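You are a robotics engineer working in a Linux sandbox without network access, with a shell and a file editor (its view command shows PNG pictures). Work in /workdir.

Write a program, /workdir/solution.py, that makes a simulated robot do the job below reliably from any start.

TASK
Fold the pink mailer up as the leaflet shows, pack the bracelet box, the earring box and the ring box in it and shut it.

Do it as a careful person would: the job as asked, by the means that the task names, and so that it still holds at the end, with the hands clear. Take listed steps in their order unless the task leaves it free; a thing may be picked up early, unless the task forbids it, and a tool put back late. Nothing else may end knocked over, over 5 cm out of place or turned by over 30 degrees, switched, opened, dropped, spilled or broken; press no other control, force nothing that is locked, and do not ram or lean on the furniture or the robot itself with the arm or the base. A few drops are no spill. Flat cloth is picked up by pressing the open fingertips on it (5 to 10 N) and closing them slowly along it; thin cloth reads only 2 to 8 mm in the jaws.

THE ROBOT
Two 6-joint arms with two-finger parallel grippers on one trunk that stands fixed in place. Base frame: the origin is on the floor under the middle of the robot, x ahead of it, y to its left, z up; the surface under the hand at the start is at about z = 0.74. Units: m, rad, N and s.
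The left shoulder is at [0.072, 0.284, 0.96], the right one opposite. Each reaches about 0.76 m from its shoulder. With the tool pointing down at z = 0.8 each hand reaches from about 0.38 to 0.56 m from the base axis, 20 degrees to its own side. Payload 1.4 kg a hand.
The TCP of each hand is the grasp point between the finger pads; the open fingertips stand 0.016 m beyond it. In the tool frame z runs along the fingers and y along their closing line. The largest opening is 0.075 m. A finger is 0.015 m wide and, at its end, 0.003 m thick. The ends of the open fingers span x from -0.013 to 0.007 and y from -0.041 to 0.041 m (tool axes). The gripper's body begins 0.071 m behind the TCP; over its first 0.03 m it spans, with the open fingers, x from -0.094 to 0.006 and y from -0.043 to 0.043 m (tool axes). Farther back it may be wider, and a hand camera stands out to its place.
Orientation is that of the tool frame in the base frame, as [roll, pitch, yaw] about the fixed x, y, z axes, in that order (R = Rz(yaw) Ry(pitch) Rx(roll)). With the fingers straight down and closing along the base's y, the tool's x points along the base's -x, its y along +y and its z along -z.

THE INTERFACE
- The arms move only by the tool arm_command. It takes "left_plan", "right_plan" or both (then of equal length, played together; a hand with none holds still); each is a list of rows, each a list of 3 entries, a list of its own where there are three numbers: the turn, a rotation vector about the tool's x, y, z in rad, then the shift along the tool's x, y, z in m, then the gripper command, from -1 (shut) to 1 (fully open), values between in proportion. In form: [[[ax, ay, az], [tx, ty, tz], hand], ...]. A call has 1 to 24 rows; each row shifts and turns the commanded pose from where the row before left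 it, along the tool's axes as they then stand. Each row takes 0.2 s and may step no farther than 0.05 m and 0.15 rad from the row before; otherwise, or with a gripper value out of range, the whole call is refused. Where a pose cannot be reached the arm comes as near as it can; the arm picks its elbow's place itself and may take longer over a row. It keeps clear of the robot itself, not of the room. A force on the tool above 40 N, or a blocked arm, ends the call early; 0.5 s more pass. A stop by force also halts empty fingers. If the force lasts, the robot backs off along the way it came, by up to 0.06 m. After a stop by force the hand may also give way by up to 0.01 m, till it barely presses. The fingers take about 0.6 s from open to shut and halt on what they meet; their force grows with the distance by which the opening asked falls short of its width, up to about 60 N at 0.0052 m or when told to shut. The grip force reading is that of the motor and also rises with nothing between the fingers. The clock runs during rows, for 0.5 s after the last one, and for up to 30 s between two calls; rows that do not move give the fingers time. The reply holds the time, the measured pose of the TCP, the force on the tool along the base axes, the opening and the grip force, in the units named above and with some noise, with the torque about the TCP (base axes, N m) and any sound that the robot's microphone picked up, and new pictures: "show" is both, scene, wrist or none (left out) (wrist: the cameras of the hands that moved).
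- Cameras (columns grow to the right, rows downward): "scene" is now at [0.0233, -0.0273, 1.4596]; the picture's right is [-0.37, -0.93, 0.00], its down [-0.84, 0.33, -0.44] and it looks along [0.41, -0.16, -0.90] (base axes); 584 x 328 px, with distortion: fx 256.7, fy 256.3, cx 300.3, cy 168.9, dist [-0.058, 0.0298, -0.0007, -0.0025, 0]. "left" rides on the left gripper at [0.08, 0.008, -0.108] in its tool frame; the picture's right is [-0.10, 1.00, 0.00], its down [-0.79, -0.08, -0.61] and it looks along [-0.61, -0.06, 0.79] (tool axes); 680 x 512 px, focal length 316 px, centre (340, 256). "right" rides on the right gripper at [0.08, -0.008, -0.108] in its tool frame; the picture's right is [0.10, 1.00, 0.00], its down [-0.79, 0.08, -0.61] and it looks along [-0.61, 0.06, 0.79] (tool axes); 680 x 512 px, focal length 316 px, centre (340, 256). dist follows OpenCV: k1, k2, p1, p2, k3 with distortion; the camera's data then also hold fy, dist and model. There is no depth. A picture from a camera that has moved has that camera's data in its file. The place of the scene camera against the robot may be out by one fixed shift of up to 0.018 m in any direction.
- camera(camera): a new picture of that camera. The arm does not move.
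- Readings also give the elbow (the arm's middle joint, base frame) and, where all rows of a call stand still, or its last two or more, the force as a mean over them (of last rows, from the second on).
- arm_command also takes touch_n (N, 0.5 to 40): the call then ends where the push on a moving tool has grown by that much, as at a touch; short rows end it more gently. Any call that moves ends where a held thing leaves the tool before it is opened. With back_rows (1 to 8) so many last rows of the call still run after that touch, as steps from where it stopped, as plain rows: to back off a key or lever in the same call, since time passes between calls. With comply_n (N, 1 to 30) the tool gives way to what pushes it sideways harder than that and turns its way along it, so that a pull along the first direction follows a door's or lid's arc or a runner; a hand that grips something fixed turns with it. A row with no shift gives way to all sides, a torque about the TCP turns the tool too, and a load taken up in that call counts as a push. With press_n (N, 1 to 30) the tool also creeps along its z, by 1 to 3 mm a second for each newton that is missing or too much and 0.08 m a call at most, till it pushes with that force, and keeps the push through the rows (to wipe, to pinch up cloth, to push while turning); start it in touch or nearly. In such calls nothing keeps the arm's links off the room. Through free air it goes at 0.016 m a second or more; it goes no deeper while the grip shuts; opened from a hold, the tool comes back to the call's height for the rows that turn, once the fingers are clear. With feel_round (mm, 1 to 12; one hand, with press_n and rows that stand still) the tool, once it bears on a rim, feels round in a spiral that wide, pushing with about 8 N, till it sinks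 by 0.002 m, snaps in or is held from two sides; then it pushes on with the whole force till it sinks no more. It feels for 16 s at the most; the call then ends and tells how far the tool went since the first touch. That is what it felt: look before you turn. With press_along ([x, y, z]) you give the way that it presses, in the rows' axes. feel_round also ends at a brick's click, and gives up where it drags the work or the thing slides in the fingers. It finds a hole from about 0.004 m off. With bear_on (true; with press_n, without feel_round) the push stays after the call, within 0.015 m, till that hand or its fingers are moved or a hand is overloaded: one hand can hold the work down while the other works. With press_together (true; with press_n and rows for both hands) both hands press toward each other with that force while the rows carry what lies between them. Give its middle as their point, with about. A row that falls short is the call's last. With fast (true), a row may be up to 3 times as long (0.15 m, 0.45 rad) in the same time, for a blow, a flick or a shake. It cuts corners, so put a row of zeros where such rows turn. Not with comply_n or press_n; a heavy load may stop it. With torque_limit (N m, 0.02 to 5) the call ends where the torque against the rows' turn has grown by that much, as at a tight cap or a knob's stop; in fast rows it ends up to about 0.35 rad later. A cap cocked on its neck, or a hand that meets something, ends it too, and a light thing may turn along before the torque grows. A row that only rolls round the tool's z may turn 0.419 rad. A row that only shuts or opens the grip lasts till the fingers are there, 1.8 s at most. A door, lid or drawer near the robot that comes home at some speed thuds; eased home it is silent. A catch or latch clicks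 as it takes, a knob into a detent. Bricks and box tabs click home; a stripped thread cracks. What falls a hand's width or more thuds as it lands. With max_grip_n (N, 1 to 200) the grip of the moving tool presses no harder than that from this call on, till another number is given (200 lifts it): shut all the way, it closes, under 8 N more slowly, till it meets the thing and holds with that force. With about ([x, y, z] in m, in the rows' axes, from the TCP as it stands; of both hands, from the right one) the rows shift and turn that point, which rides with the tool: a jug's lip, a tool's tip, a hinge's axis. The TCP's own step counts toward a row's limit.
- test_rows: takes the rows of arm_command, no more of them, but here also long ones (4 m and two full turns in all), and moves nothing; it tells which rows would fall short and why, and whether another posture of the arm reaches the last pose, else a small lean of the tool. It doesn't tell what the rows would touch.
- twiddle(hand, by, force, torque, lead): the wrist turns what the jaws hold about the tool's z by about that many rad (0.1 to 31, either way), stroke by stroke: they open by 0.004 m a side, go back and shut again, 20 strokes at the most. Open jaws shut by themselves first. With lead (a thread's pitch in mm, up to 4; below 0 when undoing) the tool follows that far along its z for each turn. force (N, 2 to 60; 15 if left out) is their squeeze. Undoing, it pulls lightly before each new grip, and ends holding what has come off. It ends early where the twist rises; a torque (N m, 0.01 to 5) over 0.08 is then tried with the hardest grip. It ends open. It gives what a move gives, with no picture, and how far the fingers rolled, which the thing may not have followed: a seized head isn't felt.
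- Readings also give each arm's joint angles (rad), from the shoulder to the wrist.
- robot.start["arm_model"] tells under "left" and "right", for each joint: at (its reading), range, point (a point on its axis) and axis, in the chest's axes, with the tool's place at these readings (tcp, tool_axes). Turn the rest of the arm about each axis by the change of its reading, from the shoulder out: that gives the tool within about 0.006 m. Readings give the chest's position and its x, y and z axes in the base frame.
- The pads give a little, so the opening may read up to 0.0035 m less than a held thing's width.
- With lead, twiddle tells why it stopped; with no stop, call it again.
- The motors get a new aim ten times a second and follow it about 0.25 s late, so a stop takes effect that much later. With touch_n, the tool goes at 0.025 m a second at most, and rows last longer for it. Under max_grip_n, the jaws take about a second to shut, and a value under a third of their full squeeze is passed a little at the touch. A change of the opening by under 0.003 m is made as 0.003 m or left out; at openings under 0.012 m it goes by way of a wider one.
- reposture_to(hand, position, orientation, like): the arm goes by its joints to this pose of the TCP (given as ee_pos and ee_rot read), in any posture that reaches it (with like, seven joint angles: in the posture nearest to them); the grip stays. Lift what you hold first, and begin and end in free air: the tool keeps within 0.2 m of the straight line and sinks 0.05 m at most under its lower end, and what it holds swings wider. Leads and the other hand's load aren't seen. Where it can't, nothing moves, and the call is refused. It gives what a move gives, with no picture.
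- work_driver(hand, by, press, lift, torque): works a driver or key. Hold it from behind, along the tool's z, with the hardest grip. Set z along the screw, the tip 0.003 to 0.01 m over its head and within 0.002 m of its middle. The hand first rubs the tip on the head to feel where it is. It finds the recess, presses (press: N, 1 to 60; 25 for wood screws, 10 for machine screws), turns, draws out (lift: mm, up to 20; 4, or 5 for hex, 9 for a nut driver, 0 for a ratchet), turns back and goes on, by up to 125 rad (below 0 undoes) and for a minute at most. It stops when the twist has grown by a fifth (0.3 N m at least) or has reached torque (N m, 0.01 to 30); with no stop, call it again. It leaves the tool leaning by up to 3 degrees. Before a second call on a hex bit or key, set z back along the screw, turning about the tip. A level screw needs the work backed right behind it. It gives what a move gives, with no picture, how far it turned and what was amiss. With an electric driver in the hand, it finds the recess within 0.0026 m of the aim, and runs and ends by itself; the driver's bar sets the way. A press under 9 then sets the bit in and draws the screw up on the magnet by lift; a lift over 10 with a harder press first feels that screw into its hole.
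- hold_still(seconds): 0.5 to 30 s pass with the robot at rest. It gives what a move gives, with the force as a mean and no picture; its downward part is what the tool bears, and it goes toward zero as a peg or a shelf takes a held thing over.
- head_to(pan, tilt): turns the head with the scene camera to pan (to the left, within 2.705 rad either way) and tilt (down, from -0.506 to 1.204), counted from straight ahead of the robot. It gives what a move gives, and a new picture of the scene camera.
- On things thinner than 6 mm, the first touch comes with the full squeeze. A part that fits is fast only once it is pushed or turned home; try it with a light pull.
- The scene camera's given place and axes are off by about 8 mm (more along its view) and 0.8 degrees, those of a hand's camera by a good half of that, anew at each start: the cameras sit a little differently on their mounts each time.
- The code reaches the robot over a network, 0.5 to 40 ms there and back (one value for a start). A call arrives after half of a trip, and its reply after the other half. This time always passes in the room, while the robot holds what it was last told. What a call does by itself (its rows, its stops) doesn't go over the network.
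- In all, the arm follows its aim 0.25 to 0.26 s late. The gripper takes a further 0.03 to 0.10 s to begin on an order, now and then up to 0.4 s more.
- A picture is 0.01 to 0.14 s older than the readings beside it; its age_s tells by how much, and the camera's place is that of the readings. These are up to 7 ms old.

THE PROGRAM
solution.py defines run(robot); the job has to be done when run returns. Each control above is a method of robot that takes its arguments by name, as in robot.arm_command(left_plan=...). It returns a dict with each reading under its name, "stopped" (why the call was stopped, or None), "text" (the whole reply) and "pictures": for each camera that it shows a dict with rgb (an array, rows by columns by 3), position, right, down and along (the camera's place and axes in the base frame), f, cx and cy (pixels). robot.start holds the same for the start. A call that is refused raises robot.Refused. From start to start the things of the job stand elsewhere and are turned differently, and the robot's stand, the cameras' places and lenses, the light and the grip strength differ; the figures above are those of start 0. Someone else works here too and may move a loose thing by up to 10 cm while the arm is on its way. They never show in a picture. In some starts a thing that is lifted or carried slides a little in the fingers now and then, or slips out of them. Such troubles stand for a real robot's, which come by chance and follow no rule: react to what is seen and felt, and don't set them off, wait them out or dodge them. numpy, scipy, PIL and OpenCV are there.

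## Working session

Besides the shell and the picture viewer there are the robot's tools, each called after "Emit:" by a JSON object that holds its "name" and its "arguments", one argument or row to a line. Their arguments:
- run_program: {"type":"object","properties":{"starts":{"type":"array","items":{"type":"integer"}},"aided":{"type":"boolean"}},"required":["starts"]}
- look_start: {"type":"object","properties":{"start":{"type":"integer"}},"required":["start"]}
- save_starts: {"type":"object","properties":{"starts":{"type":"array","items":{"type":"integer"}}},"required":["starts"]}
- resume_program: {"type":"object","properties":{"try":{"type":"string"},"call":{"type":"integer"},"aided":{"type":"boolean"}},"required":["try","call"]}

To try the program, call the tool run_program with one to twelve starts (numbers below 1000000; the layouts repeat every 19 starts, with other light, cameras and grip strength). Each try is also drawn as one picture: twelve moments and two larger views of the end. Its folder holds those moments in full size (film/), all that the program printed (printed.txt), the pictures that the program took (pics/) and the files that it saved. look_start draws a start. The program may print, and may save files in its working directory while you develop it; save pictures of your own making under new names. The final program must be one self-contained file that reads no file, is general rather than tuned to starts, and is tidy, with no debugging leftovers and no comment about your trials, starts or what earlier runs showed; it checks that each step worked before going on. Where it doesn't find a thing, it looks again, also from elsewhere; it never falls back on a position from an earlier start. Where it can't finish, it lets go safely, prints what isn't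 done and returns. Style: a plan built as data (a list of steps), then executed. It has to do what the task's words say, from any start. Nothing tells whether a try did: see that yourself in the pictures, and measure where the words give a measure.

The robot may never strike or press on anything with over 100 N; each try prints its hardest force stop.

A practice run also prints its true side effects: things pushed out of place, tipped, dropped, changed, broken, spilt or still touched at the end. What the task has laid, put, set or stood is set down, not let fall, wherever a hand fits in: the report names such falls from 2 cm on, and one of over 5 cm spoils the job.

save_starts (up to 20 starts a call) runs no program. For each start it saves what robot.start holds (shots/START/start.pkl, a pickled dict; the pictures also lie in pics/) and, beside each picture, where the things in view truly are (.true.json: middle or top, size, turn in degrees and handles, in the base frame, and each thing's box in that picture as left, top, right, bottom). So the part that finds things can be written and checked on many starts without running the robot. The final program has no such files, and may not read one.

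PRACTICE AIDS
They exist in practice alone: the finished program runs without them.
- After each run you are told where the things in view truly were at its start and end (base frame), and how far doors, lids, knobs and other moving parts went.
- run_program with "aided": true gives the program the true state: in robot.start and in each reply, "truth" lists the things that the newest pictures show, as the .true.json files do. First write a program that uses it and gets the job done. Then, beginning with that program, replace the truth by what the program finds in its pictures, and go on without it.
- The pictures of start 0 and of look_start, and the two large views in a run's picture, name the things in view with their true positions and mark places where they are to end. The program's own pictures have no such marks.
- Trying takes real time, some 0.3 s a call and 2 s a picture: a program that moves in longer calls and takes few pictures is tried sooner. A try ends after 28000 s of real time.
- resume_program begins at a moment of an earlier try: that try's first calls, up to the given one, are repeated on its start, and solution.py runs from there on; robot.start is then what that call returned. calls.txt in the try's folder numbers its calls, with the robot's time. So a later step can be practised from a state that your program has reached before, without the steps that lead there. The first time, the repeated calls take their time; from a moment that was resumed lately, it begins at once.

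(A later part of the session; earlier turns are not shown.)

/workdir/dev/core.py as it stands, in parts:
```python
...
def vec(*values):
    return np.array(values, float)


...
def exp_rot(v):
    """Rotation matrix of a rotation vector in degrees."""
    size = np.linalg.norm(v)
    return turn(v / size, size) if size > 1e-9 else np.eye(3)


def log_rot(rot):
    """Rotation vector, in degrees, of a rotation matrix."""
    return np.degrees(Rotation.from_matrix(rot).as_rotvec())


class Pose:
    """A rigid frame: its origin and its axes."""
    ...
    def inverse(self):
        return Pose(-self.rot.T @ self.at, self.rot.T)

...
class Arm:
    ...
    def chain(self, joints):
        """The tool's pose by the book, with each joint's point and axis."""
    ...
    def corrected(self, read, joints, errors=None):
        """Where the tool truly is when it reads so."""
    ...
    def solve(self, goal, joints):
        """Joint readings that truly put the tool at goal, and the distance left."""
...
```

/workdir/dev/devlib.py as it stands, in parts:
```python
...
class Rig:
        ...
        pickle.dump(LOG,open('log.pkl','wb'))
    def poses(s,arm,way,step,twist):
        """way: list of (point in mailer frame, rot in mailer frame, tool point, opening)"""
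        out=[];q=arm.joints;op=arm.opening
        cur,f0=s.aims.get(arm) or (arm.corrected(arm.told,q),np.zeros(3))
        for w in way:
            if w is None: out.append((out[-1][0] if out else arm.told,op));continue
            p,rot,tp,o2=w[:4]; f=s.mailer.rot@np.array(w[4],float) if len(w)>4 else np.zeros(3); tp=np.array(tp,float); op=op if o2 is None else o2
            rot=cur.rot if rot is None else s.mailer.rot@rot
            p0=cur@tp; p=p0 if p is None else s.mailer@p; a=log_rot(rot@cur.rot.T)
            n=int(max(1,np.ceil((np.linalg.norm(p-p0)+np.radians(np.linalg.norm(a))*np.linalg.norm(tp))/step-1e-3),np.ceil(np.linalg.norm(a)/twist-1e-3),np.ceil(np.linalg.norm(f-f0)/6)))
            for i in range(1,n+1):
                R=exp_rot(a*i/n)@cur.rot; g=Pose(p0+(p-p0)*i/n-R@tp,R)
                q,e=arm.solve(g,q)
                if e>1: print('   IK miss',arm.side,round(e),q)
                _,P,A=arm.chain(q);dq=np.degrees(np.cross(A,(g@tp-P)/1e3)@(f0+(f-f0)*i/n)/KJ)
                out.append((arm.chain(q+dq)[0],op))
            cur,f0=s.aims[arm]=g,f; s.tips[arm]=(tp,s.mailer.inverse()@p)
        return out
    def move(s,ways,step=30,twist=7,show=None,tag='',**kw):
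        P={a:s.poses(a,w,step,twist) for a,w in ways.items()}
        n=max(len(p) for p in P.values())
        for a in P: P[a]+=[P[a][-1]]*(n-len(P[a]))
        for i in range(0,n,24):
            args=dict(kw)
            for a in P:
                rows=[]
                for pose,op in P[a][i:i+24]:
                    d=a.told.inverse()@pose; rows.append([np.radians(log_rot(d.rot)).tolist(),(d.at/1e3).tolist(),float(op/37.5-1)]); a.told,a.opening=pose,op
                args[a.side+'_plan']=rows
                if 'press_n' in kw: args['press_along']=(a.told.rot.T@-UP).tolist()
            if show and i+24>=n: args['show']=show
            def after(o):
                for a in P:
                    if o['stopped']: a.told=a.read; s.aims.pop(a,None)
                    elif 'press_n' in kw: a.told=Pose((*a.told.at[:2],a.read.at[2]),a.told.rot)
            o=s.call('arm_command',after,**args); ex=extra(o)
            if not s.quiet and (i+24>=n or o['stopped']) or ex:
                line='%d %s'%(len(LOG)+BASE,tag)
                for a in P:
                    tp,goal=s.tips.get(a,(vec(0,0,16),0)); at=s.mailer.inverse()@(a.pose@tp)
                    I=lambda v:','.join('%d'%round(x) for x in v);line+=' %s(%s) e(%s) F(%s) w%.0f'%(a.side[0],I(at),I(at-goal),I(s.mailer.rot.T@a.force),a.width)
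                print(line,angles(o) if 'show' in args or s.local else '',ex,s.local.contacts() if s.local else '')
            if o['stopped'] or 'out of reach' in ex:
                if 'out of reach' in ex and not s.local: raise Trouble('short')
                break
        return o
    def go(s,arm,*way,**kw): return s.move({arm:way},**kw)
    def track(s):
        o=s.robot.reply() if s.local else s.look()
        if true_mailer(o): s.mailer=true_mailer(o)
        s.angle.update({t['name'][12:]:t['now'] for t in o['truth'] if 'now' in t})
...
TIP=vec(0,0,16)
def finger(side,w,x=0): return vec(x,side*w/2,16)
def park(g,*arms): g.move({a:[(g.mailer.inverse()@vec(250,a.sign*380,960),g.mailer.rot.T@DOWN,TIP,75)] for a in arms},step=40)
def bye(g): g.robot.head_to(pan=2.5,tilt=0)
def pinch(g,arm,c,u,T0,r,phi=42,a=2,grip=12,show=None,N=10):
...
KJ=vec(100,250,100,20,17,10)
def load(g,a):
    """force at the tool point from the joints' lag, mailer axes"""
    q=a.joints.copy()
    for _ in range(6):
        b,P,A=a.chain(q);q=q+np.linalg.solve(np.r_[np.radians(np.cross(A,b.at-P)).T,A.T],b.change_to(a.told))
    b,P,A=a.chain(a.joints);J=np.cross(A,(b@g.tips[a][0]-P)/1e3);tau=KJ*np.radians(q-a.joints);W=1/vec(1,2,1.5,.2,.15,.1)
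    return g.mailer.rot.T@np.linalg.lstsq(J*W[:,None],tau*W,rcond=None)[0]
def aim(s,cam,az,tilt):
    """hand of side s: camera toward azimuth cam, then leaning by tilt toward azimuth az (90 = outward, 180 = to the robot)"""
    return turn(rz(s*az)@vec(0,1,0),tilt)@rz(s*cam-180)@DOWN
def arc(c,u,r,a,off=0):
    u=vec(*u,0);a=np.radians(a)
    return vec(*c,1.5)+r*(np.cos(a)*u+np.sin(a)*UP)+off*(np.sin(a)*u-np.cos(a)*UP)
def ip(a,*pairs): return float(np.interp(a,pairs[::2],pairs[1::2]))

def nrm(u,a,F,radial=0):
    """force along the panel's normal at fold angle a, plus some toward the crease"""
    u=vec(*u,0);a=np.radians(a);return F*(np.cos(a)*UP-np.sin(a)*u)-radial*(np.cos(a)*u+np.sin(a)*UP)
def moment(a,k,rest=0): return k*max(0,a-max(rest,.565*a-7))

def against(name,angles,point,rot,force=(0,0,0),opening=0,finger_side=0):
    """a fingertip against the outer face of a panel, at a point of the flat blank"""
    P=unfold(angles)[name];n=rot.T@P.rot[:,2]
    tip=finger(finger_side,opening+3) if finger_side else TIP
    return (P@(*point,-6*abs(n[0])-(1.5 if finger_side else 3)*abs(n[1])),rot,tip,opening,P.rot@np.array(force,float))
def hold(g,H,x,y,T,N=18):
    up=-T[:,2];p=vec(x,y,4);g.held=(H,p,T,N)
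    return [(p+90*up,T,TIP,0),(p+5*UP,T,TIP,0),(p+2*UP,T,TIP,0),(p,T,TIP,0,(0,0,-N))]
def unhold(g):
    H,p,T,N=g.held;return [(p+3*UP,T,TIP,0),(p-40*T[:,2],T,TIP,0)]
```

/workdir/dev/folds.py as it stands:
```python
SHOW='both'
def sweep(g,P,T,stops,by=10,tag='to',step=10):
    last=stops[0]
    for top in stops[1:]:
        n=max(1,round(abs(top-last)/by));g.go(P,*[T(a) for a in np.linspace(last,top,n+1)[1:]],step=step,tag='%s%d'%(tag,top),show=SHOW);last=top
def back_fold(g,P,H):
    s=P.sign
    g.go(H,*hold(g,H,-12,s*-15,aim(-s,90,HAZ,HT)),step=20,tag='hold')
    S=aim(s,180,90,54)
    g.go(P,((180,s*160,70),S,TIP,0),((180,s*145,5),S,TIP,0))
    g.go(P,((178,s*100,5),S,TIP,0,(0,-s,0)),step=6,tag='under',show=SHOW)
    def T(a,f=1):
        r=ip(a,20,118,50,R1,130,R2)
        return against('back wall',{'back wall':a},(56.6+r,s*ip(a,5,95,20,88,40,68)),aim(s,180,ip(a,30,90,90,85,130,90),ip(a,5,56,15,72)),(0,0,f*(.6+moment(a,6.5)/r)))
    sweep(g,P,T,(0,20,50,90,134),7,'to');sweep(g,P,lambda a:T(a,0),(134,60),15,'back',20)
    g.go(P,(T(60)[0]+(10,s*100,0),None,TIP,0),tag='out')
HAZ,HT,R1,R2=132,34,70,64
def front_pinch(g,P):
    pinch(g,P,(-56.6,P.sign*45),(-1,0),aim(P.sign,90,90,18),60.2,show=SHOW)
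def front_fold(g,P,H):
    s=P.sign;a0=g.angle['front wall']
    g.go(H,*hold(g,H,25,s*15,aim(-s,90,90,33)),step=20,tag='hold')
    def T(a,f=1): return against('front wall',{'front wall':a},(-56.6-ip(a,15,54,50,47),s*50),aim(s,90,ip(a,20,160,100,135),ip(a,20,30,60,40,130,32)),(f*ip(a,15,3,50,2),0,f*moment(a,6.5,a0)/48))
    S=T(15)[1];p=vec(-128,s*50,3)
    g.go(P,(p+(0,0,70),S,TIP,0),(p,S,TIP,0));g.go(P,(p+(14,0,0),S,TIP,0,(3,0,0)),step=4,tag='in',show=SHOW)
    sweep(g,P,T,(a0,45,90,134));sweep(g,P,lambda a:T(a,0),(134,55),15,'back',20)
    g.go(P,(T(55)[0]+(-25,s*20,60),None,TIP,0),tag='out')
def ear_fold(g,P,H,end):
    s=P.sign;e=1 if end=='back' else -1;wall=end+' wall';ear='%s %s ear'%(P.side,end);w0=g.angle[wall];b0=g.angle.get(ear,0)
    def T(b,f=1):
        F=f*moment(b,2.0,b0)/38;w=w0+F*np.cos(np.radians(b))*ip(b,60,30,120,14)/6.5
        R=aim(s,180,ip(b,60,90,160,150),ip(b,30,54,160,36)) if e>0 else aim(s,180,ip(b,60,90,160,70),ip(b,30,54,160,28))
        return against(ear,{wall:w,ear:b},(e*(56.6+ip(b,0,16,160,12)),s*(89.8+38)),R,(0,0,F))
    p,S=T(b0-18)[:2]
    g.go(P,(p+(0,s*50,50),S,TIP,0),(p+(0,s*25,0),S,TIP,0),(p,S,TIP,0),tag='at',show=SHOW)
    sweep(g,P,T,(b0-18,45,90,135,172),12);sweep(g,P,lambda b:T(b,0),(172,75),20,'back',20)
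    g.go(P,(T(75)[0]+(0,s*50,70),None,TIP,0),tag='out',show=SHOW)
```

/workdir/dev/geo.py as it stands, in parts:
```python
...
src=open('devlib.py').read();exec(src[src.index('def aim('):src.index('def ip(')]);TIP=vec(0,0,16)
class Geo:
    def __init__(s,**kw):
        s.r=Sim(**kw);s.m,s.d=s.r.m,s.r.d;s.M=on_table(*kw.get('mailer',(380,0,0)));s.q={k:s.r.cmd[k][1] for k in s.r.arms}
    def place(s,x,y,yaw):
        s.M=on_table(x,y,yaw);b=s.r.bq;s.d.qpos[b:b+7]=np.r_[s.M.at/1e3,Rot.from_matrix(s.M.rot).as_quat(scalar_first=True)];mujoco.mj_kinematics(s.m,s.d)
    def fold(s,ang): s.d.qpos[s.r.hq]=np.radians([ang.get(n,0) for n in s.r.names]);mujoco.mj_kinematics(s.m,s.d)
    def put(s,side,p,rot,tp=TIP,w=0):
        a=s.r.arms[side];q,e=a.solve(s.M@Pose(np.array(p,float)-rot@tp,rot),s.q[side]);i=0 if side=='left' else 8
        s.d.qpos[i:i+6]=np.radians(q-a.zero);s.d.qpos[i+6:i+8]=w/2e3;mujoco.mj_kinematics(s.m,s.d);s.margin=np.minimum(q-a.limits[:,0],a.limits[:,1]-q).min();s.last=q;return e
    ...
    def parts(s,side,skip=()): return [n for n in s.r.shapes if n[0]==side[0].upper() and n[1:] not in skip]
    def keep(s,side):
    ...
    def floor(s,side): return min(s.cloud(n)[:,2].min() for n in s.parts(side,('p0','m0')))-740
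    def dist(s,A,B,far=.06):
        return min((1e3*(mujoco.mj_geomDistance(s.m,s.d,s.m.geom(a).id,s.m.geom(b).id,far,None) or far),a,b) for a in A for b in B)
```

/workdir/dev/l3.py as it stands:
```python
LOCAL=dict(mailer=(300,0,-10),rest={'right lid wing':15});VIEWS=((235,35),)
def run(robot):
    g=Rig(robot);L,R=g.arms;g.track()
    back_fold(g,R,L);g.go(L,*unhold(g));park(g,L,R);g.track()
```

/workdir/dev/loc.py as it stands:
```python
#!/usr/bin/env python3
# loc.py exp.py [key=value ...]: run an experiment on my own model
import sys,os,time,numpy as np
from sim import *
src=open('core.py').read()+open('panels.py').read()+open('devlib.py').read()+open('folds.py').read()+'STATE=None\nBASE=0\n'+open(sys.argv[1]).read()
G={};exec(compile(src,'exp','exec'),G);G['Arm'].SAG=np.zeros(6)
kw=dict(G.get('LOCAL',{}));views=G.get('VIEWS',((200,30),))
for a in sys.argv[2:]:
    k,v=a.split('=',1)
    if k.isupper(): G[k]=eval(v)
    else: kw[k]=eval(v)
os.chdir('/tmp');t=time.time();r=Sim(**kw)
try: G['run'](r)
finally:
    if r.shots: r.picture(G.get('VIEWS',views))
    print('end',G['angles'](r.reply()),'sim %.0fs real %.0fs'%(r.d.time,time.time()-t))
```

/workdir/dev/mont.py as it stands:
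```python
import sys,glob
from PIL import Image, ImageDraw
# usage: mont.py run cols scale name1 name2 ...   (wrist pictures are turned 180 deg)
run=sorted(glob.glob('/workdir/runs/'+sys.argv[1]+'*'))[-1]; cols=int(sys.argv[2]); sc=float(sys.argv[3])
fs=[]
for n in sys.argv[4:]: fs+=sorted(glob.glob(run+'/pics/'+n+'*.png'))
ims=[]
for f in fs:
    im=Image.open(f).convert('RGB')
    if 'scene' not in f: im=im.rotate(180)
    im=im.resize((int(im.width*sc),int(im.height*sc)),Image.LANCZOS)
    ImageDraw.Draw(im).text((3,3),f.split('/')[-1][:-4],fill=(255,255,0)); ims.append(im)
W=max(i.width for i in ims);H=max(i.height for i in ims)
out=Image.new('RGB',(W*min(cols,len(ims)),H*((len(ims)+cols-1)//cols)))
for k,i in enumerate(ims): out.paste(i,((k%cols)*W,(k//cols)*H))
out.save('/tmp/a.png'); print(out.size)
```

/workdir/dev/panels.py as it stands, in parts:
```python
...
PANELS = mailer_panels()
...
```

Emit:
{"name": "resume_program", "arguments": {
  "try": "023_start13",
  "call": 27,
  "aided": true
}}

```text
start 13: the program ran to its end; ended at 103 s after 14 calls; force stops 1, the hardest at 40 N; side effects: none; picture: runs/028_start13/film.png
truly, at the start (base frame, m): pink mailer middle [0.421, 0.005, 0.741], turned -97.0 degrees; bracelet box middle [0.419, -0.299, 0.749], turned 132.0 degrees; pink mailer inside top [0.425, 0.005, 0.743], turned -97.0 degrees; earring box middle [0.318, -0.262, 0.749], turned -94.0 degrees; ring box middle [0.395, 0.36, 0.75], turned -80.0 degrees; pink mailer left front ear middle [0.35, 0.129, 0.741], turned to -0.0 degrees (shut 90.0, open 0.0); pink mailer right wall top middle [0.403, -0.152, 0.741], turned to 0.0 degrees (shut 90.0, open 0.0); pink mailer right inner wall middle [0.399, -0.185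, 0.741], turned to 0.0 degrees (shut 90.0, open 0.0); pink mailer right outer wall middle [0.407, -0.118, 0.741], turned to -0.0 degrees (shut 90.0, open 0.0); pink mailer right front ear middle [0.323, -0.099, 0.741], turned to -0.0 degrees (shut 90.0, open 0.0); pink mailer front wall middle [0.335, 0.015, 0.741], turned to 0.0 degrees (shut 90.0, open 0.0); pink mailer left outer wall middle [0.436, 0.128, 0.741], turned to -0.0 degrees (shut 90.0, open 0.0); pink mailer left wall top middle [0.44, 0.162, 0.741], turned to 0.0 degrees (shut 90.0, open 0.0); pink mailer right back ear middle [0.493, -0.119, 0.741], turned to 0.0 degrees (shut 90.0, open 0.0); pink mailer left inner wall middle [0.444, 0.195, 0.741], turned to 0.0 degrees (shut 90.0, open 0.0); pink mailer left back ear middle [0.52, 0.109, 0.741], turned to 0.0 degrees (shut 90.0, open 0.0)
truly, at the end (base frame, m): pink mailer middle [0.337, 0.009, 0.741], turned -100.0 degrees; bracelet box middle [0.419, -0.299, 0.749], turned 132.0 degrees; pink mailer inside top [0.341, 0.008, 0.743], turned -100.0 degrees; earring box middle [0.318, -0.262, 0.749], turned -94.0 degrees; ring box middle [0.395, 0.36, 0.75], turned -80.0 degrees; pink mailer left inner wall middle [0.369, 0.197, 0.742], turned to -0.0 degrees (shut 90.0, open 0.0); pink mailer right inner wall middle [0.305, -0.18, 0.742], turned to -0.0 degrees (shut 90.0, open 0.0); pink mailer left wall top middle [0.364, 0.164, 0.742], turned to -0.0 degrees (shut 90.0, open 0.0); pink mailer left front ear middle [0.272, 0.136, 0.742], turned to 0.2 degrees (shut 90.0, open 0.0); pink mailer right wall top middle [0.31, -0.147, 0.742], turned to -0.0 degrees (shut 90.0, open 0.0); pink mailer left outer wall middle [0.358, 0.131, 0.742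], turned to 0.0 degrees (shut 90.0, open 0.0); pink mailer right lid wing middle [0.435, -0.113, 0.841], turned to 19.3 degrees (shut 90.0, open 0.0); pink mailer right outer wall middle [0.316, -0.114, 0.742], turned to 0.0 degrees (shut 90.0, open 0.0); pink mailer right back ear middle [0.388, -0.117, 0.767], turned to -1.3 degrees (shut 90.0, open 0.0); pink mailer left back ear middle [0.427, 0.11, 0.767], turned to -1.3 degrees (shut 90.0, open 0.0); pink mailer right front ear middle [0.233, -0.09, 0.742], turned to 0.0 degrees (shut 90.0, open 0.0)
truly, parts that move: pink mailer left front ear turns from 90 (shut) to 0 (open) degrees: -0 at the start, -0 to 0.2 on the way, 0.2 at the end; pink mailer right wall top turns from 90 (shut) to 0 (open) degrees: 0 at the start, 0 to 0 on the way, -0 at the end; pink mailer right inner wall turns from 90 (shut) to 0 (open) degrees: 0 at the start, 0 to 0 on the way, -0 at the end; pink mailer right outer wall turns from 90 (shut) to 0 (open) degrees: -0 at the start, -0 to -0 on the way, 0 at the end; pink mailer right front ear turns from 90 (shut) to 0 (open) degrees: -0 at the start, -0 to -0 on the way, 0 at the end; pink mailer front wall turns from 90 (shut) to 0 (open) degrees: 0 at the start, 0 to 2.1 on the way, 1.2 at the end; pink mailer left outer wall turns from 90 (shut) to 0 (open) degrees: -0 at the start, -0 to 0.2 on the way, 0 at the end; pink mailer left wall top turns from 90 (shut) to 0 (open) degrees: 0 at the start, 0 to 0 on the way, -0 at the end
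28 look Rw=14 M336,7,742 -10 t0
30 hold l(-20,20,-2) e(-8,5,-6) F(-4,1,25) w0   
31  r(180,-146,5) e(0,-1,0) F(-5,0,3) w0   
32 under r(177,-101,4) e(-1,-1,-1) F(-6,-3,3) w0 Rw=37 M336,7,741 -10 t0  
33 to20 r(172,-90,30) e(2,-2,-6) F(8,-2,-8) w0 Rw=32 b=11 lid=5 M336,7,741 -9 t0  
34 to50 r(146,-76,44) e(38,-8,-6) F(-3,0,2) w0 Rw=32 b=26 f=2 lid=4 M341,6,744 -8 t2 stopped in row 6 (left hand): the force on the tool passed its limit at 40 N (the readings are from after the stop); the commanded 
35 to90 r(53,-68,69) e(-11,0,0) F(6,1,-4) w0 Rw=19 b=107 M341,10,741 -6 t0  
36 to134 r(16,-69,54) e(-2,-1,1) F(9,-5,5) w0 Rw=19 b=135 lid=-36 M337,9,741 -10 t0  
37 back60 r(96,-68,61) e(-3,0,4) F(-3,0,4) w0 Rw=19 b=69 lid=-13 M337,9,741 -10 t0  
38 out r(106,-168,59) e(-2,0,1) F(-4,2,3) w0   
39  l(1,10,66) e(28,-21,29) F(3,-5,-3) w0   
40  l(-140,346,197) e(9,-6,-23) F(-1,-2,-2) w75 r(-14,-400,220) e(3,-4,0) F(2,0,0) w75   
41 look Rw=19 M337,9,741 -10 t0
```

```bash
cd /workdir/dev; python3 - <<'E'
import pickle,numpy as np
L=pickle.load(open('/workdir/runs/028_start13/log.pkl','rb'))
for i,o in enumerate(L[:10]):
    if 'left_ee_pos' in o: print(i+28,o['time_s'],np.round(1e3*np.array(o['left_ee_pos']),1),o['left_wrist_force'],np.round(1e3*np.array(o['right_ee_pos']),1),o['right_wrist_force'])
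print(L[6]['text'][:900])
E
ls ../runs/028_start13/pics | head -30; python3 mont.py 028 3 0.6 '*right' 
```

```text
29 80.5 [315.1  20.8 771.6] [-1.7, 2.9, 3.4] [ 463.  -124.8  809.2] [3.1, 2.8, -1.0]
30 81.8 [309.1  26.4 760.6] [-4.1, 2.0, 25.2] [ 463.  -124.8  809.2] [3.3, 1.2, -1.8]
31 84.8 [308.6  26.9 760.2] [-4.4, 2.1, 25.9] [ 482.9 -180.   755.4] [-4.9, 1.1, 2.7]
32 86.9 [308.7  26.9 760.2] [-3.9, 2.2, 24.9] [ 488.3 -134.1  755.5] [-6.5, -1.8, 3.1]
33 88.7 [308.7  26.9 760.2] [-4.4, 2.4, 25.9] [ 482.7 -125.   777.5] [7.8, -3.0, -7.5]
34 90.4 [320.1  20.1 770.4] [-1.1, 1.4, 8.6] [ 459.4 -106.5  791.8] [-3.4, 0.1, 2.1]
35 93.0 [319.4  22.7 768.6] [-3.1, 2.5, 11.2] [370.4 -82.9 815.1] [5.6, -0.3, -4.3]
36 94.8 [318.3  22.6 768.3] [-4.5, 3.9, 13.9] [330.8 -77.7 800.9] [8.0, -6.8, 5.1]
37 96.5 [318.3  22.6 768.4] [-5.1, 2.8, 13.2] [411.8 -90.4 807.9] [-3.3, 0.5, 4.3]
time_s: 90.4
left_ee_pos: [0.3201, 0.0201, 0.7704]
left_ee_rot: [2.615, 0.492, 1.21]
left_wrist_force: [-1.1, 1.4, 8.6]
left_torque: [0.02, -0.07, 0.09]
left_width: 0.0
left_grip_force: 0.1
left_joint angles: [0.86, 0.436, 0.0, 2.471, -0.463, 1.452, -0.894]
left_elbow: [0.146, 0.2, 1.199]
right_ee_pos: [0.4594, -0.1065, 0.7918]
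right_ee_rot: [1.904, 0.084, 2.957]
right_wrist_force: [-3.4, 0.1, 2.1]
right_torque: [-0.02, -0.02, -0.03]
right_width: 0.0
right_grip_force: 43.9
right_joint angles: [0.077, 0.918, 0.0, 1.908, -0.379, 0.438, 0.656]
right_elbow: [0.289, -0.2818, 1.1201]
right joints allow a turn about the tool's z of: [1.396, -2.793]
chest position: [0.0002, 0.0001, 0.96]
chest axes: [[1.0, 0.0, 0.0], [0.0, 1.0, 0.0], [0.0, 0.0, 1.0]]
head pan, tilt: [0.056, 1.114]
stops so far: 1, the hardest at 40 N
stopped in row 6 (left hand): the force on the tool passed its limit at 40 N (t
043_scene.json
043_scene.png
044_scene.json
044_scene.png
049_right.json
049_right.png
049_scene.json
049_scene.png
050_right.json
050_right.png
050_scene.json
050_scene.png
051_right.json
051_right.png
051_scene.json
051_scene.png
052_right.json
052_right.png
052_scene.json
052_scene.png
053_right.json
053_right.png
053_scene.json
053_scene.png
054_right.json
054_right.png
054_scene.json
054_scene.png
059_scene.json
059_scene.png
(1224, 614)
```

View /workdir/runs/028_start13/film.png

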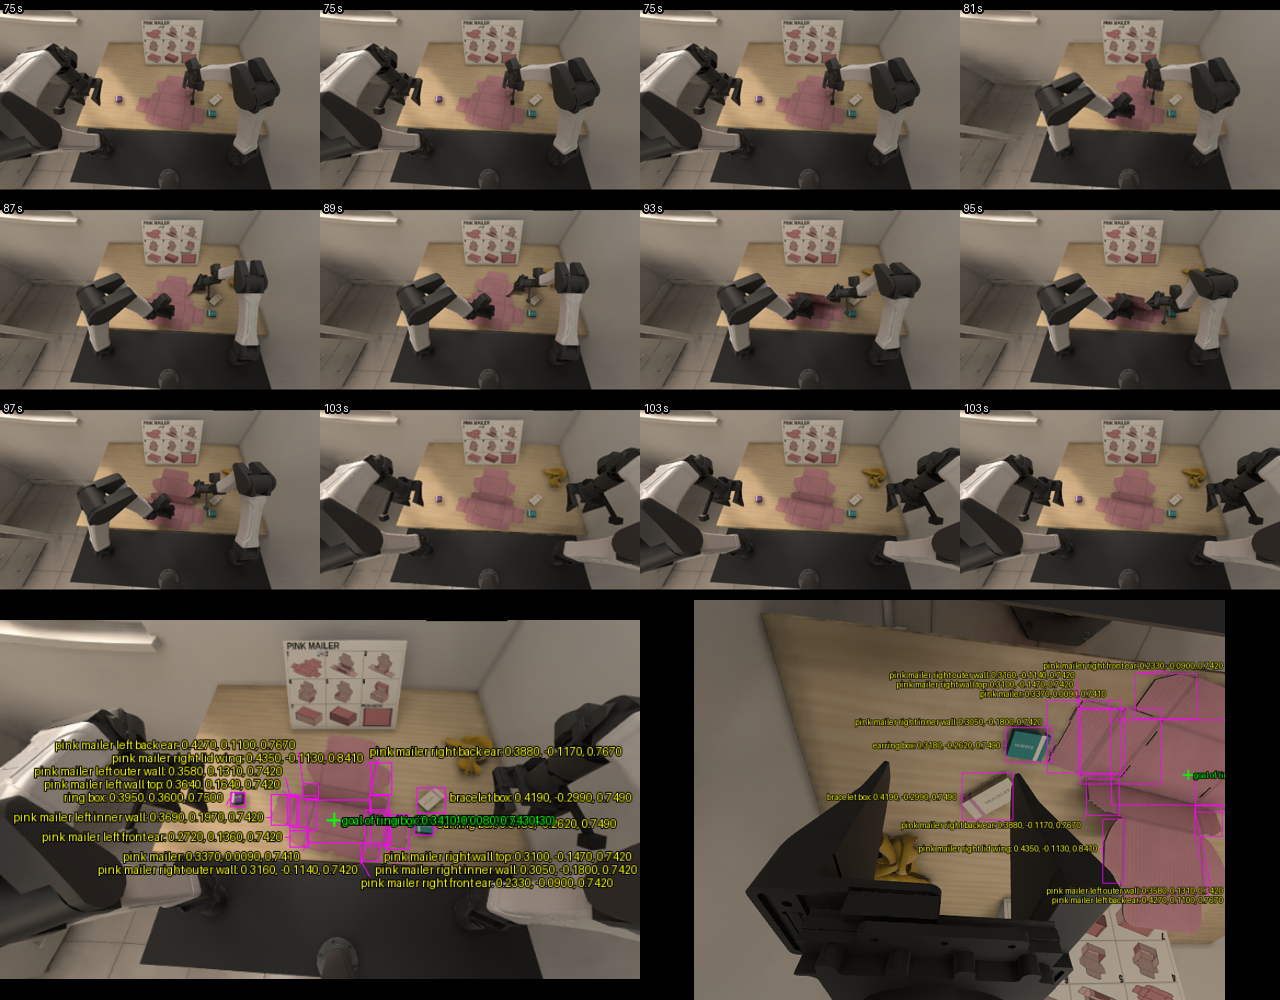

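```bash
cd /workdir/dev; python3 - <<'E'
import pickle,glob,re
for f in sorted(glob.glob('/workdir/runs/*/log.pkl')):
    L=pickle.load(open(f,'rb'))
    for i,o in enumerate(L):
        if o.get('stopped') and 'limit' in str(o['stopped']):
            t=[l for l in o['text'].split('\n') if l.startswith('stopped')]
            print(f.split('/')[3],i,t[0][:700], '| before',L[i-1].get('left_wrist_force'),L[i-1].get('right_wrist_force'))
E
python3 mont.py 028 3 0.6 '049_right' '050_right' '051_right'
```

```text
004_start13 15 stopped in row 1 (right hand): the force on the tool passed its limit at 40 N (the readings are from after the stop); the commanded pose is now the measured one | before [-0.6, 4.2, 12.0] [-0.6, -17.8, 20.9]
021_start13 18 stopped in row 15 (left hand): the force on the tool passed its limit at 40 N (the readings are from after the stop); the commanded pose is now the measured one | before None None
026_start13 2 stopped in row 6 (left hand): the force on the tool passed its limit at 40 N (the readings are from after the stop); the commanded pose is now the measured one | before [-6.8, -0.6, 25.6] [0.3, -3.0, 1.8]
026_start13 13 stopped in row 1 (right hand): the force on the tool passed its limit at 40 N (the readings are from after the stop); the commanded pose is now the measured one | before [-2.0, -1.0, -1.2] [-0.3, -8.2, 8.7]
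028_start13 6 stopped in row 6 (left hand): the force on the tool passed its limit at 40 N (the readings are from after the stop); the commanded pose is now the measured one | before [-4.4, 2.4, 25.9] [7.8, -3.0, -7.5]
(1224, 307)
```

View /tmp/a.png

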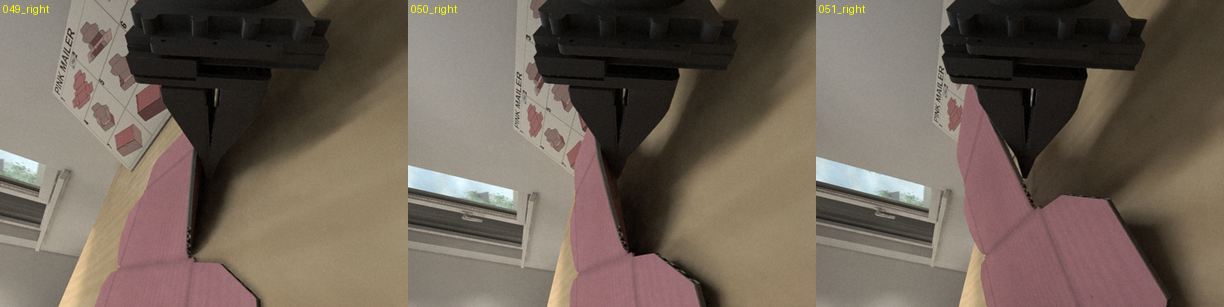

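```bash
cd /workdir/dev; cat >> geo.py <<'E'
exec(src[src.index('def ip('):src.index('def nrm(')]);exec(src[src.index('def finger('):src.index('def park(')]);exec(src[src.index('def against('):src.index('def hold(')])
CARDS=list(PANELS)
E
cat > g2.py <<'E'
from geo import *
import itertools
G=Geo();G.place(390,0,0);A={'back wall':66,'lid':-13,'front wall':134};G.fold(A);H=[];P=[]
for X,cam,az,t in itertools.product((15,25,35),(75,90,110,130),(70,90,110),(25,35)):
    e=G.put('left',(X,35,6),aim(1,cam,az,t))
    if e>1 or G.floor('left')<8: continue
    d=G.dist(G.parts('left'),[c for c in CARDS if c!='base' and 'outer' not in c])[0]
    if d>7: H.append((X,cam,az,t,round(d)))
print(len(H));out=[]
for cam,az,t in itertools.product((70,90,110),(110,135,160),(25,35,45)):
    p=against('front wall',A,(-56.6-48,-40),aim(-1,cam,az,t))
    if G.put('right',*p[:2])>1 or G.keep('right')<8: continue
    for h in H:
        G.put('left',(h[0],35,6),aim(1,*h[1:4]));d=G.dist(G.parts('left'),G.parts('right'));out.append((round(d[0]),d[1:],h,(cam,az,t),round(G.keep('right'))))
for o in sorted(out)[::-1][:14]: print(o)
E
python3 g2.py
```

```text
31
(60, ('Lbody', 'Rbody'), (25, 110, 90, 25, 13), (70, 135, 45), 43)
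(60, ('Lbar', 'Rbar'), (25, 130, 110, 35, 11), (90, 135, 45), 70)
(60, ('Lbar', 'Rbar'), (25, 130, 110, 35, 11), (70, 135, 45), 43)
(60, ('Lbar', 'Rbar'), (25, 130, 110, 35, 11), (70, 110, 45), 73)
(60, ('Lbar', 'Rbar'), (25, 130, 110, 25, 8), (70, 135, 45), 43)
(60, ('Lbar', 'Rbar'), (25, 130, 110, 25, 8), (70, 110, 45), 73)
(60, ('Lbar', 'Rbar'), (25, 110, 90, 35, 11), (70, 135, 45), 43)
(60, ('Lbar', 'Rbar'), (15, 110, 90, 35, 11), (70, 135, 45), 43)
(59, ('Lbody', 'Rbody'), (25, 110, 90, 35, 11), (70, 110, 45), 73)
(58, ('Lbody', 'Rm2'), (15, 130, 110, 25, 7), (70, 135, 45), 43)
(58, ('Lbody', 'Rbody'), (25, 130, 110, 35, 11), (70, 135, 35), 62)
(57, ('Lbody', 'Rm2'), (25, 130, 110, 25, 8), (90, 135, 45), 70)
(57, ('Lbody', 'Rbody'), (35, 110, 110, 35, 16), (70, 135, 45), 43)
(56, ('Lbody', 'Rbody'), (25, 110, 90, 35, 11), (90, 160, 45), 23)
```

```bash
cd /workdir/dev; python3 - <<'E'
s=open('folds.py').read()
a=s.index('def front_pinch');b=s.index('def ear_fold')
s=s[:a]+'''def front_fold(g,P,H):
    s=P.sign;Y=s*35
    g.go(H,*hold(g,H,25,-s*22,aim(-s,110,100,32)),step=20,tag='hold')
    S=aim(s,90,180,21);x=-116.8-3
    g.go(P,((x-12,Y,90),S,TIP,0),((x-8,Y,6),S,TIP,0))
    g.go(P,((x-8,Y,1),S,TIP,0,(0,0,-4)),((x,Y,1),S,TIP,0,(3,0,-4)),((x,Y,1),S,TIP,0,(6,0,-2)),step=4,tag='in',show=SHOW)
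    def T(a,f=1): return against('front wall',{'front wall':a},(-56.6-ip(a,0,63,35,59,70,48),Y),aim(s,90,ip(a,10,180,90,135),ip(a,10,21,90,40)),(f*ip(a,15,6,50,4,80,2),0,f*moment(a,6.5)/ip(a,35,60,70,48)))
    sweep(g,P,T,(0,20,50,90,134),8);sweep(g,P,lambda a:T(a,0),(134,55),15,'back',20)
    g.go(P,(T(55)[0]+(-15,s*30,60),None,TIP,0),tag='out')
'''+s[b:]
open('folds.py','w').write(s)
s=open('devlib.py').read()
s=s.replace('def hold(g,H,x,y,T,N=18)','def hold(g,H,x,y,T,N=11)').replace('p=vec(x,y,4);g.held','p=vec(x,y,3+6*abs(T[2,0])+3*abs(T[2,1]));g.held')
open('devlib.py','w').write(s)
E
cat > l4.py <<'E'
LOCAL=dict(mailer=(390,0,0),rest={'right lid wing':18,'back wall':69,'lid':-13});VIEWS=((235,35),)
def run(robot):
    g=Rig(robot);L,R=g.arms;g.track()
    front_fold(g,R,L)
E
./loc.py l4.py | cut -c1-200
```

```text
2 hold l(23,24,6) e(-2,2,0) F(-3,2,13) w-0 Rw=18 b=67 lid=-15 M390,-0,740 -0 t0  Lp0~base:14
3  r(-129,-35,6) e(-1,0,0) F(-1,0,1) w-0 Rw=18 b=67 lid=-15 M390,-0,740 -0 t0  Lp0~base:15 Rbody~KEEP:5 Rwrist2~KEEP:10
4 in r(-113,-35,4) e(7,0,3) F(-4,-2,3) w-0 Rw=18 b=67 lid=-15 M392,-0,740 1 t0  Lp0~base:15 Rbody~KEEP:5 Rp0~fw:3 Rp0~table:15 Rwrist2~KEEP:11
5 to20 r(-99,-32,25) e(16,3,7) F(1,4,-2) w-0 Rw=18 b=67 lid=-15 M392,-0,740 1 t0  Lp0~base:11 Rp0~fw:2
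6 to50 r(-82,-34,47) e(13,1,7) F(1,4,-2) w-0 Rw=18 b=67 lid=-15 M392,-0,740 1 t0  Lp0~base:14
7 to90 r(-44,-37,58) e(17,-2,8) F(2,3,-3) w-0 Rw=18 b=67 lid=-15 M392,-0,740 1 t0  Lp0~base:15
8 to134 r(-27,-48,33) e(0,-13,-6) F(-3,-2,2) w-0 Rw=18 b=67 lid=-15 M392,-0,740 1 t0  Lp0~base:15
9 back55 r(-91,-35,42) e(0,0,0) F(-1,-3,2) w-0 Rw=18 b=67 lid=-15 M392,-0,740 1 t0  Lp0~base:14
10 out r(-106,-63,102) e(0,2,0) F(1,4,-1) w-0 Rw=18 b=67 lid=-15 M392,-0,740 1 t0  Lp0~base:14
end Rw=18 b=67 lid=-15 M392,-0,740 1 t0 sim 20s real 4s
```

```bash
cd /workdir/dev; python3 - <<'E'
s=open('folds.py').read()
a=s.index('def front_fold');b=s.index('def ear_fold')
s=s[:a]+'''def front_pinch(g,P):
    pinch(g,P,(-56.6,P.sign*45),(-1,0),aim(P.sign,90,90,18),60.2,show=SHOW)
def front_fold(g,P,H):
    s=P.sign;Y=s*35;a0=g.angle['front wall']
    g.go(H,*hold(g,H,25,-s*22,aim(-s,110,100,32)),step=20,tag='hold')
    def T(a,f=1):
        F=f*moment(a,6.5,a0)/ip(a,60,60,85,48);R=aim(s,90,ip(a,20,160,90,135),ip(a,20,18,90,40))
        p,_,_,_,n=against('front wall',{'front wall':a},(-56.6-48,Y),R,(0,0,F));k=ip(a,20,1,80,0)
        edge=arc((-56.6,Y),(-1,0),60,a)+(-3,0,-min(12,60*np.sin(np.radians(a))-3))
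        return (p+k*(edge-p),R,TIP,0,n+(f*ip(a,20,3,60,2,100,1.5),0,0))
    p,S=T(a0)[:2]
    g.go(P,(p+(-9,0,90),S,TIP,0),(p+(-9,0,1),S,TIP,0),tag='at',show=SHOW)
    sweep(g,P,T,(a0-8,45,90,134),8);sweep(g,P,lambda a:T(a,0),(134,55),15,'back',20)
    g.go(P,(T(55)[0]+(-15,s*30,60),None,TIP,0),tag='out')
'''+s[b:]
open('folds.py','w').write(s)
E
cat > l4.py <<'E'
LOCAL=dict(mailer=(400,0,0),rest={'right lid wing':18,'back wall':69,'lid':-13,'front wall':13});VIEWS=((235,35),)
def run(robot):
    g=Rig(robot);L,R=g.arms;g.track()
    front_fold(g,R,L)
E
./loc.py l4.py | cut -c1-200
```

```text
2 hold l(23,24,6) e(-2,2,0) F(-3,2,13) w-0 Rw=18 b=67 f=13 lid=-15 M400,0,740 -0 t0  Lp0~base:14
3 at r(-128,-35,6) e(-1,0,0) F(0,-1,1) w-0 Rw=18 b=67 f=13 lid=-15 M400,0,740 -0 t0  Lp0~base:15
4 to45 r(-97,-37,33) e(2,-2,1) F(-3,2,-2) w-0 Rw=18 b=67 f=41 lid=-15 M406,-0,740 2 t0  Lp0~base:14 Rm0~fw:5
5 to90 r(-51,-43,52) e(11,-8,3) F(-3,1,-3) w-0 Rw=18 b=67 f=74 lid=-15 M419,-2,741 8 t1  Lp0~base:11 Rm0~fw:5
6 to134 r(-13,-40,48) e(14,-5,8) F(-9,-3,11) w-0 Rw=18 b=67 f=103 lid=-15 M429,-0,740 12 t0  Lp0~base:16 Rm0~fw:8
7 back55 r(-91,-35,39) e(0,0,0) F(-2,-3,2) w-0 Rw=18 b=67 f=51 lid=-15 M429,-0,740 12 t0  Lp0~base:11 Rm0~fw:8 Rm1~fw:2
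8 out r(-105,-63,99) e(0,2,0) F(1,4,-1) w-0 Rw=18 b=67 f=51 lid=-15 M429,-0,740 12 t0  Lp0~base:10
end Rw=18 b=67 f=51 lid=-15 M429,-0,740 12 t0 sim 18s real 4s
```

```bash
cd /workdir/dev; python3 - <<'E'
s=open('devlib.py').read()
a=s.index('    def poses(');b=s.index('        for i in range(0,n,24):')
s=s[:a]+'''    def poses(s,ways,step,twist):
        """way: list of (point in mailer frame, rot in mailer frame, tool point, opening, force)"""
        out={a:[] for a in ways};Q={a:a.joints for a in ways};OP={a:a.opening for a in ways}
        for a in ways: s.aims.setdefault(a,(a.corrected(a.told,a.joints),np.zeros(3)))
        for j in range(max(map(len,ways.values()))):
            seg={};n=1
            for arm,way in ways.items():
                w=way[j] if j<len(way) else None
                if w is None: continue
                cur,f0=s.aims[arm];p,rot,tp,o2=w[:4]; f=s.mailer.rot@np.array(w[4],float) if len(w)>4 else np.zeros(3); tp=np.array(tp,float); OP[arm]=OP[arm] if o2 is None else o2
                rot=cur.rot if rot is None else s.mailer.rot@rot
                p0=cur@tp; p=p0 if p is None else s.mailer@p; a=log_rot(rot@cur.rot.T);seg[arm]=cur,f0,f,tp,p0,p,a
                n=int(max(n,np.ceil((np.linalg.norm(p-p0)+np.radians(np.linalg.norm(a))*np.linalg.norm(tp))/step-1e-3),np.ceil(np.linalg.norm(a)/twist-1e-3),np.ceil(np.linalg.norm(f-f0)/6)))
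            for arm in ways:
                if arm not in seg: out[arm]+=[(out[arm][-1][0] if out[arm] else arm.told,OP[arm])]*n;continue
                cur,f0,f,tp,p0,p,a=seg[arm]
                for i in range(1,n+1):
                    R=exp_rot(a*i/n)@cur.rot; g=Pose(p0+(p-p0)*i/n-R@tp,R)
                    q,e=arm.solve(g,Q[arm]);Q[arm]=q
                    if e>1: print('   IK miss',arm.side,round(e),q)
                    _,P,A=arm.chain(q);dq=np.degrees(np.cross(A,(g@tp-P)/1e3)@(f0+(f-f0)*i/n)/KJ)
                    out[arm].append((arm.chain(q+dq)[0],OP[arm]))
                s.aims[arm]=g,f; s.tips[arm]=(tp,s.mailer.inverse()@p)
        return out
    def move(s,ways,step=30,twist=7,show=None,tag='',**kw):
        P=s.poses(ways,step,twist);n=len(next(iter(P.values())))
'''+s[b:]
s=s.replace('def hold(g,H,x,y,T,N=11)','def hold(g,H,x,y,T,N=13)')
open('devlib.py','w').write(s)
s=open('folds.py').read()
a=s.index('def sweep');b=s.index('def back_fold')
s=s[:a]+'''def sweep(g,P,T,stops,by=10,tag='to',step=10):
    last=stops[0]
    for top in stops[1:]:
        n=max(1,round(abs(top-last)/by));W=[T(a) for a in np.linspace(last,top,n+1)[1:]];ways={P:W}
        if getattr(g,'held',None):
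            H,p,R,N=g.held;ways[H]=[(p,R,TIP,0,vec(-BRACE*w[4][0],-BRACE*w[4][1],-N)) for w in W]
        g.move(ways,step=step,tag='%s%d'%(tag,top),show=SHOW);last=top
BRACE=.9
'''+s[b:]
open('folds.py','w').write(s)
s=open('devlib.py').read()
s=s.replace("H,p,T,N=g.held;return","H,p,T,N=g.held;g.held=None;return")
open('devlib.py','w').write(s)
E
./loc.py l4.py | cut -c1-220; ./loc.py l3.py mailer=310,0,-10| cut -c1-220
```

```text
2 hold l(23,24,6) e(-2,2,0) F(-3,2,15) w-0 Rw=18 b=67 f=13 lid=-15 M400,0,740 -0 t0  Lp0~base:16
3 at r(-128,-35,6) e(-1,0,0) F(0,-1,1) w-0 Rw=18 b=67 f=13 lid=-15 M400,0,740 -0 t0  Lp0~base:17
4 to45 r(-104,-34,32) e(-5,1,0) F(-7,3,1) w-0 l(24,24,6) e(-1,2,0) F(3,1,15) w-0 Rw=18 b=67 f=40 lid=-15 M401,-0,740 0 t0  Lp0~base:17 Rm0~fw:8
5 to90 r(-56,-36,51) e(5,-1,2) F(-5,3,-3) w-0 l(25,23,6) e(0,1,0) F(6,1,14) w-0 Rw=18 b=67 f=88 lid=-15 M405,-2,740 3 t0  Lbody~Rm1!:6 Lp0~base:17 Rm0~fw:9
6 to134 r(-23,-36,42) e(3,-1,3) F(-9,-1,8) w-0 l(25,23,6) e(0,1,0) F(6,1,14) w-0 Rw=18 b=67 f=128 lid=-15 M405,-2,740 4 t0  Lbody~Rm1!:10 Lbody~Rm2!:12 Lbody~Rp1!:10 Lp0~base:16 Rm0~fw:9
7 back55 r(-91,-35,39) e(0,0,0) F(-2,-3,2) w-0 l(25,23,6) e(0,1,0) F(-1,0,14) w-0 Rw=18 b=67 f=65 lid=-15 M406,-2,740 4 t0  Lbody~Rm1!:1 Lp0~base:16 Rm0~fw:8
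8 out r(-105,-63,99) e(0,2,0) F(1,4,-1) w-0 Rw=18 b=67 f=65 lid=-15 M406,-2,740 4 t0  Lp0~base:16
end Rw=18 b=67 f=65 lid=-15 M406,-2,740 4 t0 sim 18s real 4s
2 hold l(-14,18,7) e(-2,3,0) F(-3,3,21) w-0 Rw=15 M310,-0,740 -10 t0  Lm0~base:19
3  r(180,-146,5) e(0,-1,0) F(-1,-1,1) w-0 Rw=15 M310,-0,740 -10 t0  Lm0~base:20
4 under r(181,-104,4) e(3,-4,-1) F(5,-3,-2) w-0 Rw=32 M312,1,740 -9 t0  Lm0~base:19 Rp1~rlw:3
5 to20 r(173,-91,35) e(3,-3,-1) F(5,-3,-3) w-0 l(-12,19,7) e(0,4,0) F(-2,1,16) w-0 Rw=30 b=12 lid=6 M313,2,740 -8 t0  Lm0~base:20 Rp0~rlw:3 Rp1~rlw:3
6 to50 r(115,-71,55) e(8,-3,5) F(7,-3,-2) w-0 l(-11,19,7) e(1,4,0) F(-4,1,16) w-0 Rw=21 b=51 lid=6 M313,2,740 -7 t0  Lm0~base:20 Rp0~rlw:7 Rp1~rlw:2 Rp2~rlw:2
7 to90 r(65,-72,69) e(1,-4,1) F(8,-5,-1) w-0 l(-11,19,7) e(1,4,0) F(-6,1,16) w-0 Rw=16 b=95 lid=4 M313,3,740 -7 t0  Lm0~base:16 Rm0~lid:5 Rp0~lid:4 Rp0~rlw:4 Rp2~rlw:1
8 to134 r(27,-72,52) e(9,-4,0) F(9,-9,10) w-0 l(-11,20,6) e(1,5,0) F(-6,1,16) w-0 Rw=16 b=134 lid=-33 tuck=-11 M313,3,740 -8 t0  Lm0~base:16 Lwrist2~tf:2 Rm0~lid:7 Rm0~rlw:2
9 back60 r(98,-68,58) e(-1,0,1) F(-3,0,3) w-0 l(-11,19,7) e(1,4,0) F(-1,1,16) w-0 Rw=19 b=69 lid=-12 tuck=-7 M313,3,740 -8 t0  Lm0~base:19 Lwrist2~tf:9 Rm0~lid:6 Rm0~rlw:2 Rp0~lid:2 Rp0~rlw:1 Rp2~rlw:1
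10 out r(109,-169,58) e(0,-1,1) F(-3,2,2) w-0 Rw=16 b=67 lid=-13 tuck=-7 M313,3,740 -8 t0  Lm0~base:16
11  l(-26,30,40) e(1,-1,0) F(2,-3,-3) w-0 Rw=16 b=67 lid=-13 tuck=-7 M312,3,740 -8 t0  Lm0~base:15
12  l(-125,364,220) e(0,0,0) F(-3,-2,-1) w75 r(7,-384,219) e(0,1,-1) F(2,1,-1) w75 Rw=16 b=67 lid=-13 tuck=-7 M312,3,740 -8 t0  
end Rw=16 b=67 lid=-13 tuck=-7 M312,3,740 -8 t0 sim 27s real 7s
```

```bash
cd /workdir/dev; sed -i 's/hold(g,H,25,-s\*22,aim(-s,110,100,32))/hold(g,H,28,-s*22,aim(-s,120,100,32))/; s/s=P.sign;Y=s\*35;a0/s=P.sign;Y=s*40;a0/; s/sweep(g,P,T,(a0-8,45,90,134),8);sweep(g,P,lambda a:T(a,0),(134,55)/sweep(g,P,T,(a0-8,45,90,140),8);sweep(g,P,lambda a:T(a,0),(140,55)/' folds.py; ./loc.py l4.py | cut -c1-220 | sed -n '5p;8p'; cat > l5.py <<'E'
LOCAL=dict(mailer=(400,0,0),rest={'right lid wing':18,'back wall':69,'lid':-13,'front wall':68});VIEWS=((235,35),)
def run(robot):
    g=Rig(robot);L,R=g.arms;g.track();P,H=R,L;s=P.sign
    g.go(H,*hold(g,H,0,-s*15,aim(-s,100,95,35)),step=20,tag='hold')
    ear_fold(g,P,H,'back');g.track();ear_fold(g,P,H,'front')
E
./loc.py l5.py | cut -c1-220 | sed 's/ w-0//g; s/Rw=18 //; s/Lp0~base:[0-9]*//'
```

```text
6 to140 r(-19,-41,39) e(4,-1,3) F(-9,-1,10) w-0 l(28,23,6) e(0,1,0) F(6,1,14) w-0 Rw=18 b=67 f=133 lid=-15 M406,-3,740 4 t0  Lp0~base:16 Rm0~fw:9
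end Rw=18 b=67 f=68 lid=-15 M406,-2,740 4 t0 sim 18s real 4s
2 hold l(-2,17,7) e(-2,2,0) F(-3,2,16) b=67 f=68 lid=-15 M400,-0,740 0 t0  
3 at r(80,-123,8) e(0,1,0) F(5,-1,-2) b=67 f=68 lid=-15 M400,-0,740 -0 t0   Rp1~rbe:0
4 to45 r(43,-120,23) e(2,1,1) F(6,-1,-2) l(-1,17,7) e(-1,2,0) F(-3,3,16) Rbe=45 b=72 f=68 lid=-14 M400,-0,740 -0 t0   Rp0~rbe:2 Rp1~rbe:1
5 to90 r(31,-94,30) e(4,0,1) F(5,-2,-2) l(-1,17,7) e(-1,2,0) F(-2,4,15) Rbe=90 b=70 f=68 lid=-15 M400,-0,740 -0 t0   Rp0~rbe:2 Rp2~rlw:0
6 to135 r(42,-71,28) e(6,-4,1) F(-1,-4,0) l(-1,17,7) e(-1,2,0) F(0,4,15) Rbe=137 b=64 f=68 lid=-15 M400,-0,740 -0 t0   Rp0~rbe:4
7 to172 r(64,-64,20) e(9,-11,3) F(-6,-6,8) l(-2,17,7) e(-2,2,0) F(2,2,15) Rbe=160 Rfe=5 b=35 f=82 lid=-15 M400,0,740 0 t0   Rcam~fw:3 Rcam~rfe:2 Rm0~rbe:2 Rp0~rbe:5
8 back75 r(30,-105,29) e(0,0,0) F(-4,0,2) l(-1,17,7) e(-1,2,0) F(-1,1,15) Rbe=87 b=43 f=68 lid=-15 M400,0,740 0 t0   Rcam~fw:2 Rcam~rfe:1 Rp0~rbe:4
9 out r(29,-155,97) e(0,-1,-1) F(0,0,-1) Rbe=87 b=43 f=68 lid=-15 M400,0,740 0 t0  
10 at r(-81,-131,7) e(-2,-7,-3) F(1,-8,0) Rbe=87 Rfe=-2 b=43 f=68 lid=-15 M401,3,740 -1 t0   Rp0~rfe:1 Rp1~rfe:6
11 to45 r(-40,-121,22) e(0,1,0) F(-1,-1,-2) l(0,19,7) e(0,4,0) F(0,3,16) Rbe=87 Rfe=45 b=43 f=71 lid=-15 M401,3,740 -1 t0   Rp0~rfe:1 Rp1~rfe:5
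12 to90 r(-28,-93,30) e(-1,1,1) F(-4,-2,2) l(0,18,7) e(0,3,0) F(-1,4,16) Rbe=87 Rfe=88 b=43 f=68 lid=-15 M401,3,740 -1 t0   Rp0~rfe:2
13 to135 r(-37,-67,28) e(-2,0,1) F(-2,-4,3) l(0,18,7) e(0,3,0) F(-2,4,15) Rbe=87 Rfe=132 b=43 f=63 lid=-15 M401,3,740 -1 t0   Rp0~rfe:4
14 to172 r(-56,-56,19) e(-3,-3,1) F(8,-1,3) l(0,18,7) e(0,3,0) F(-4,2,15) Rbe=87 Rfe=170 b=43 f=54 lid=-15 M401,3,740 -1 t0   Rm0~rfe:6 Rp0~rfe:5
15 back75 r(-29,-106,27) e(0,-1,-1) F(3,-1,-2) l(0,18,7) e(0,3,0) F(0,1,15) Rbe=87 Rfe=90 b=43 f=67 lid=-15 M401,3,740 -1 t0   Rm0~rfe:6 Rp0~rfe:4
16 out r(-28,-155,96) e(0,0,-1) F(0,0,-1) Rbe=87 Rfe=90 b=43 f=67 lid=-15 M401,3,740 -1 t0  
end Rbe=87 Rfe=90 b=43 f=67 lid=-15 M401,3,740 -1 t0 sim 28s real 6s
```

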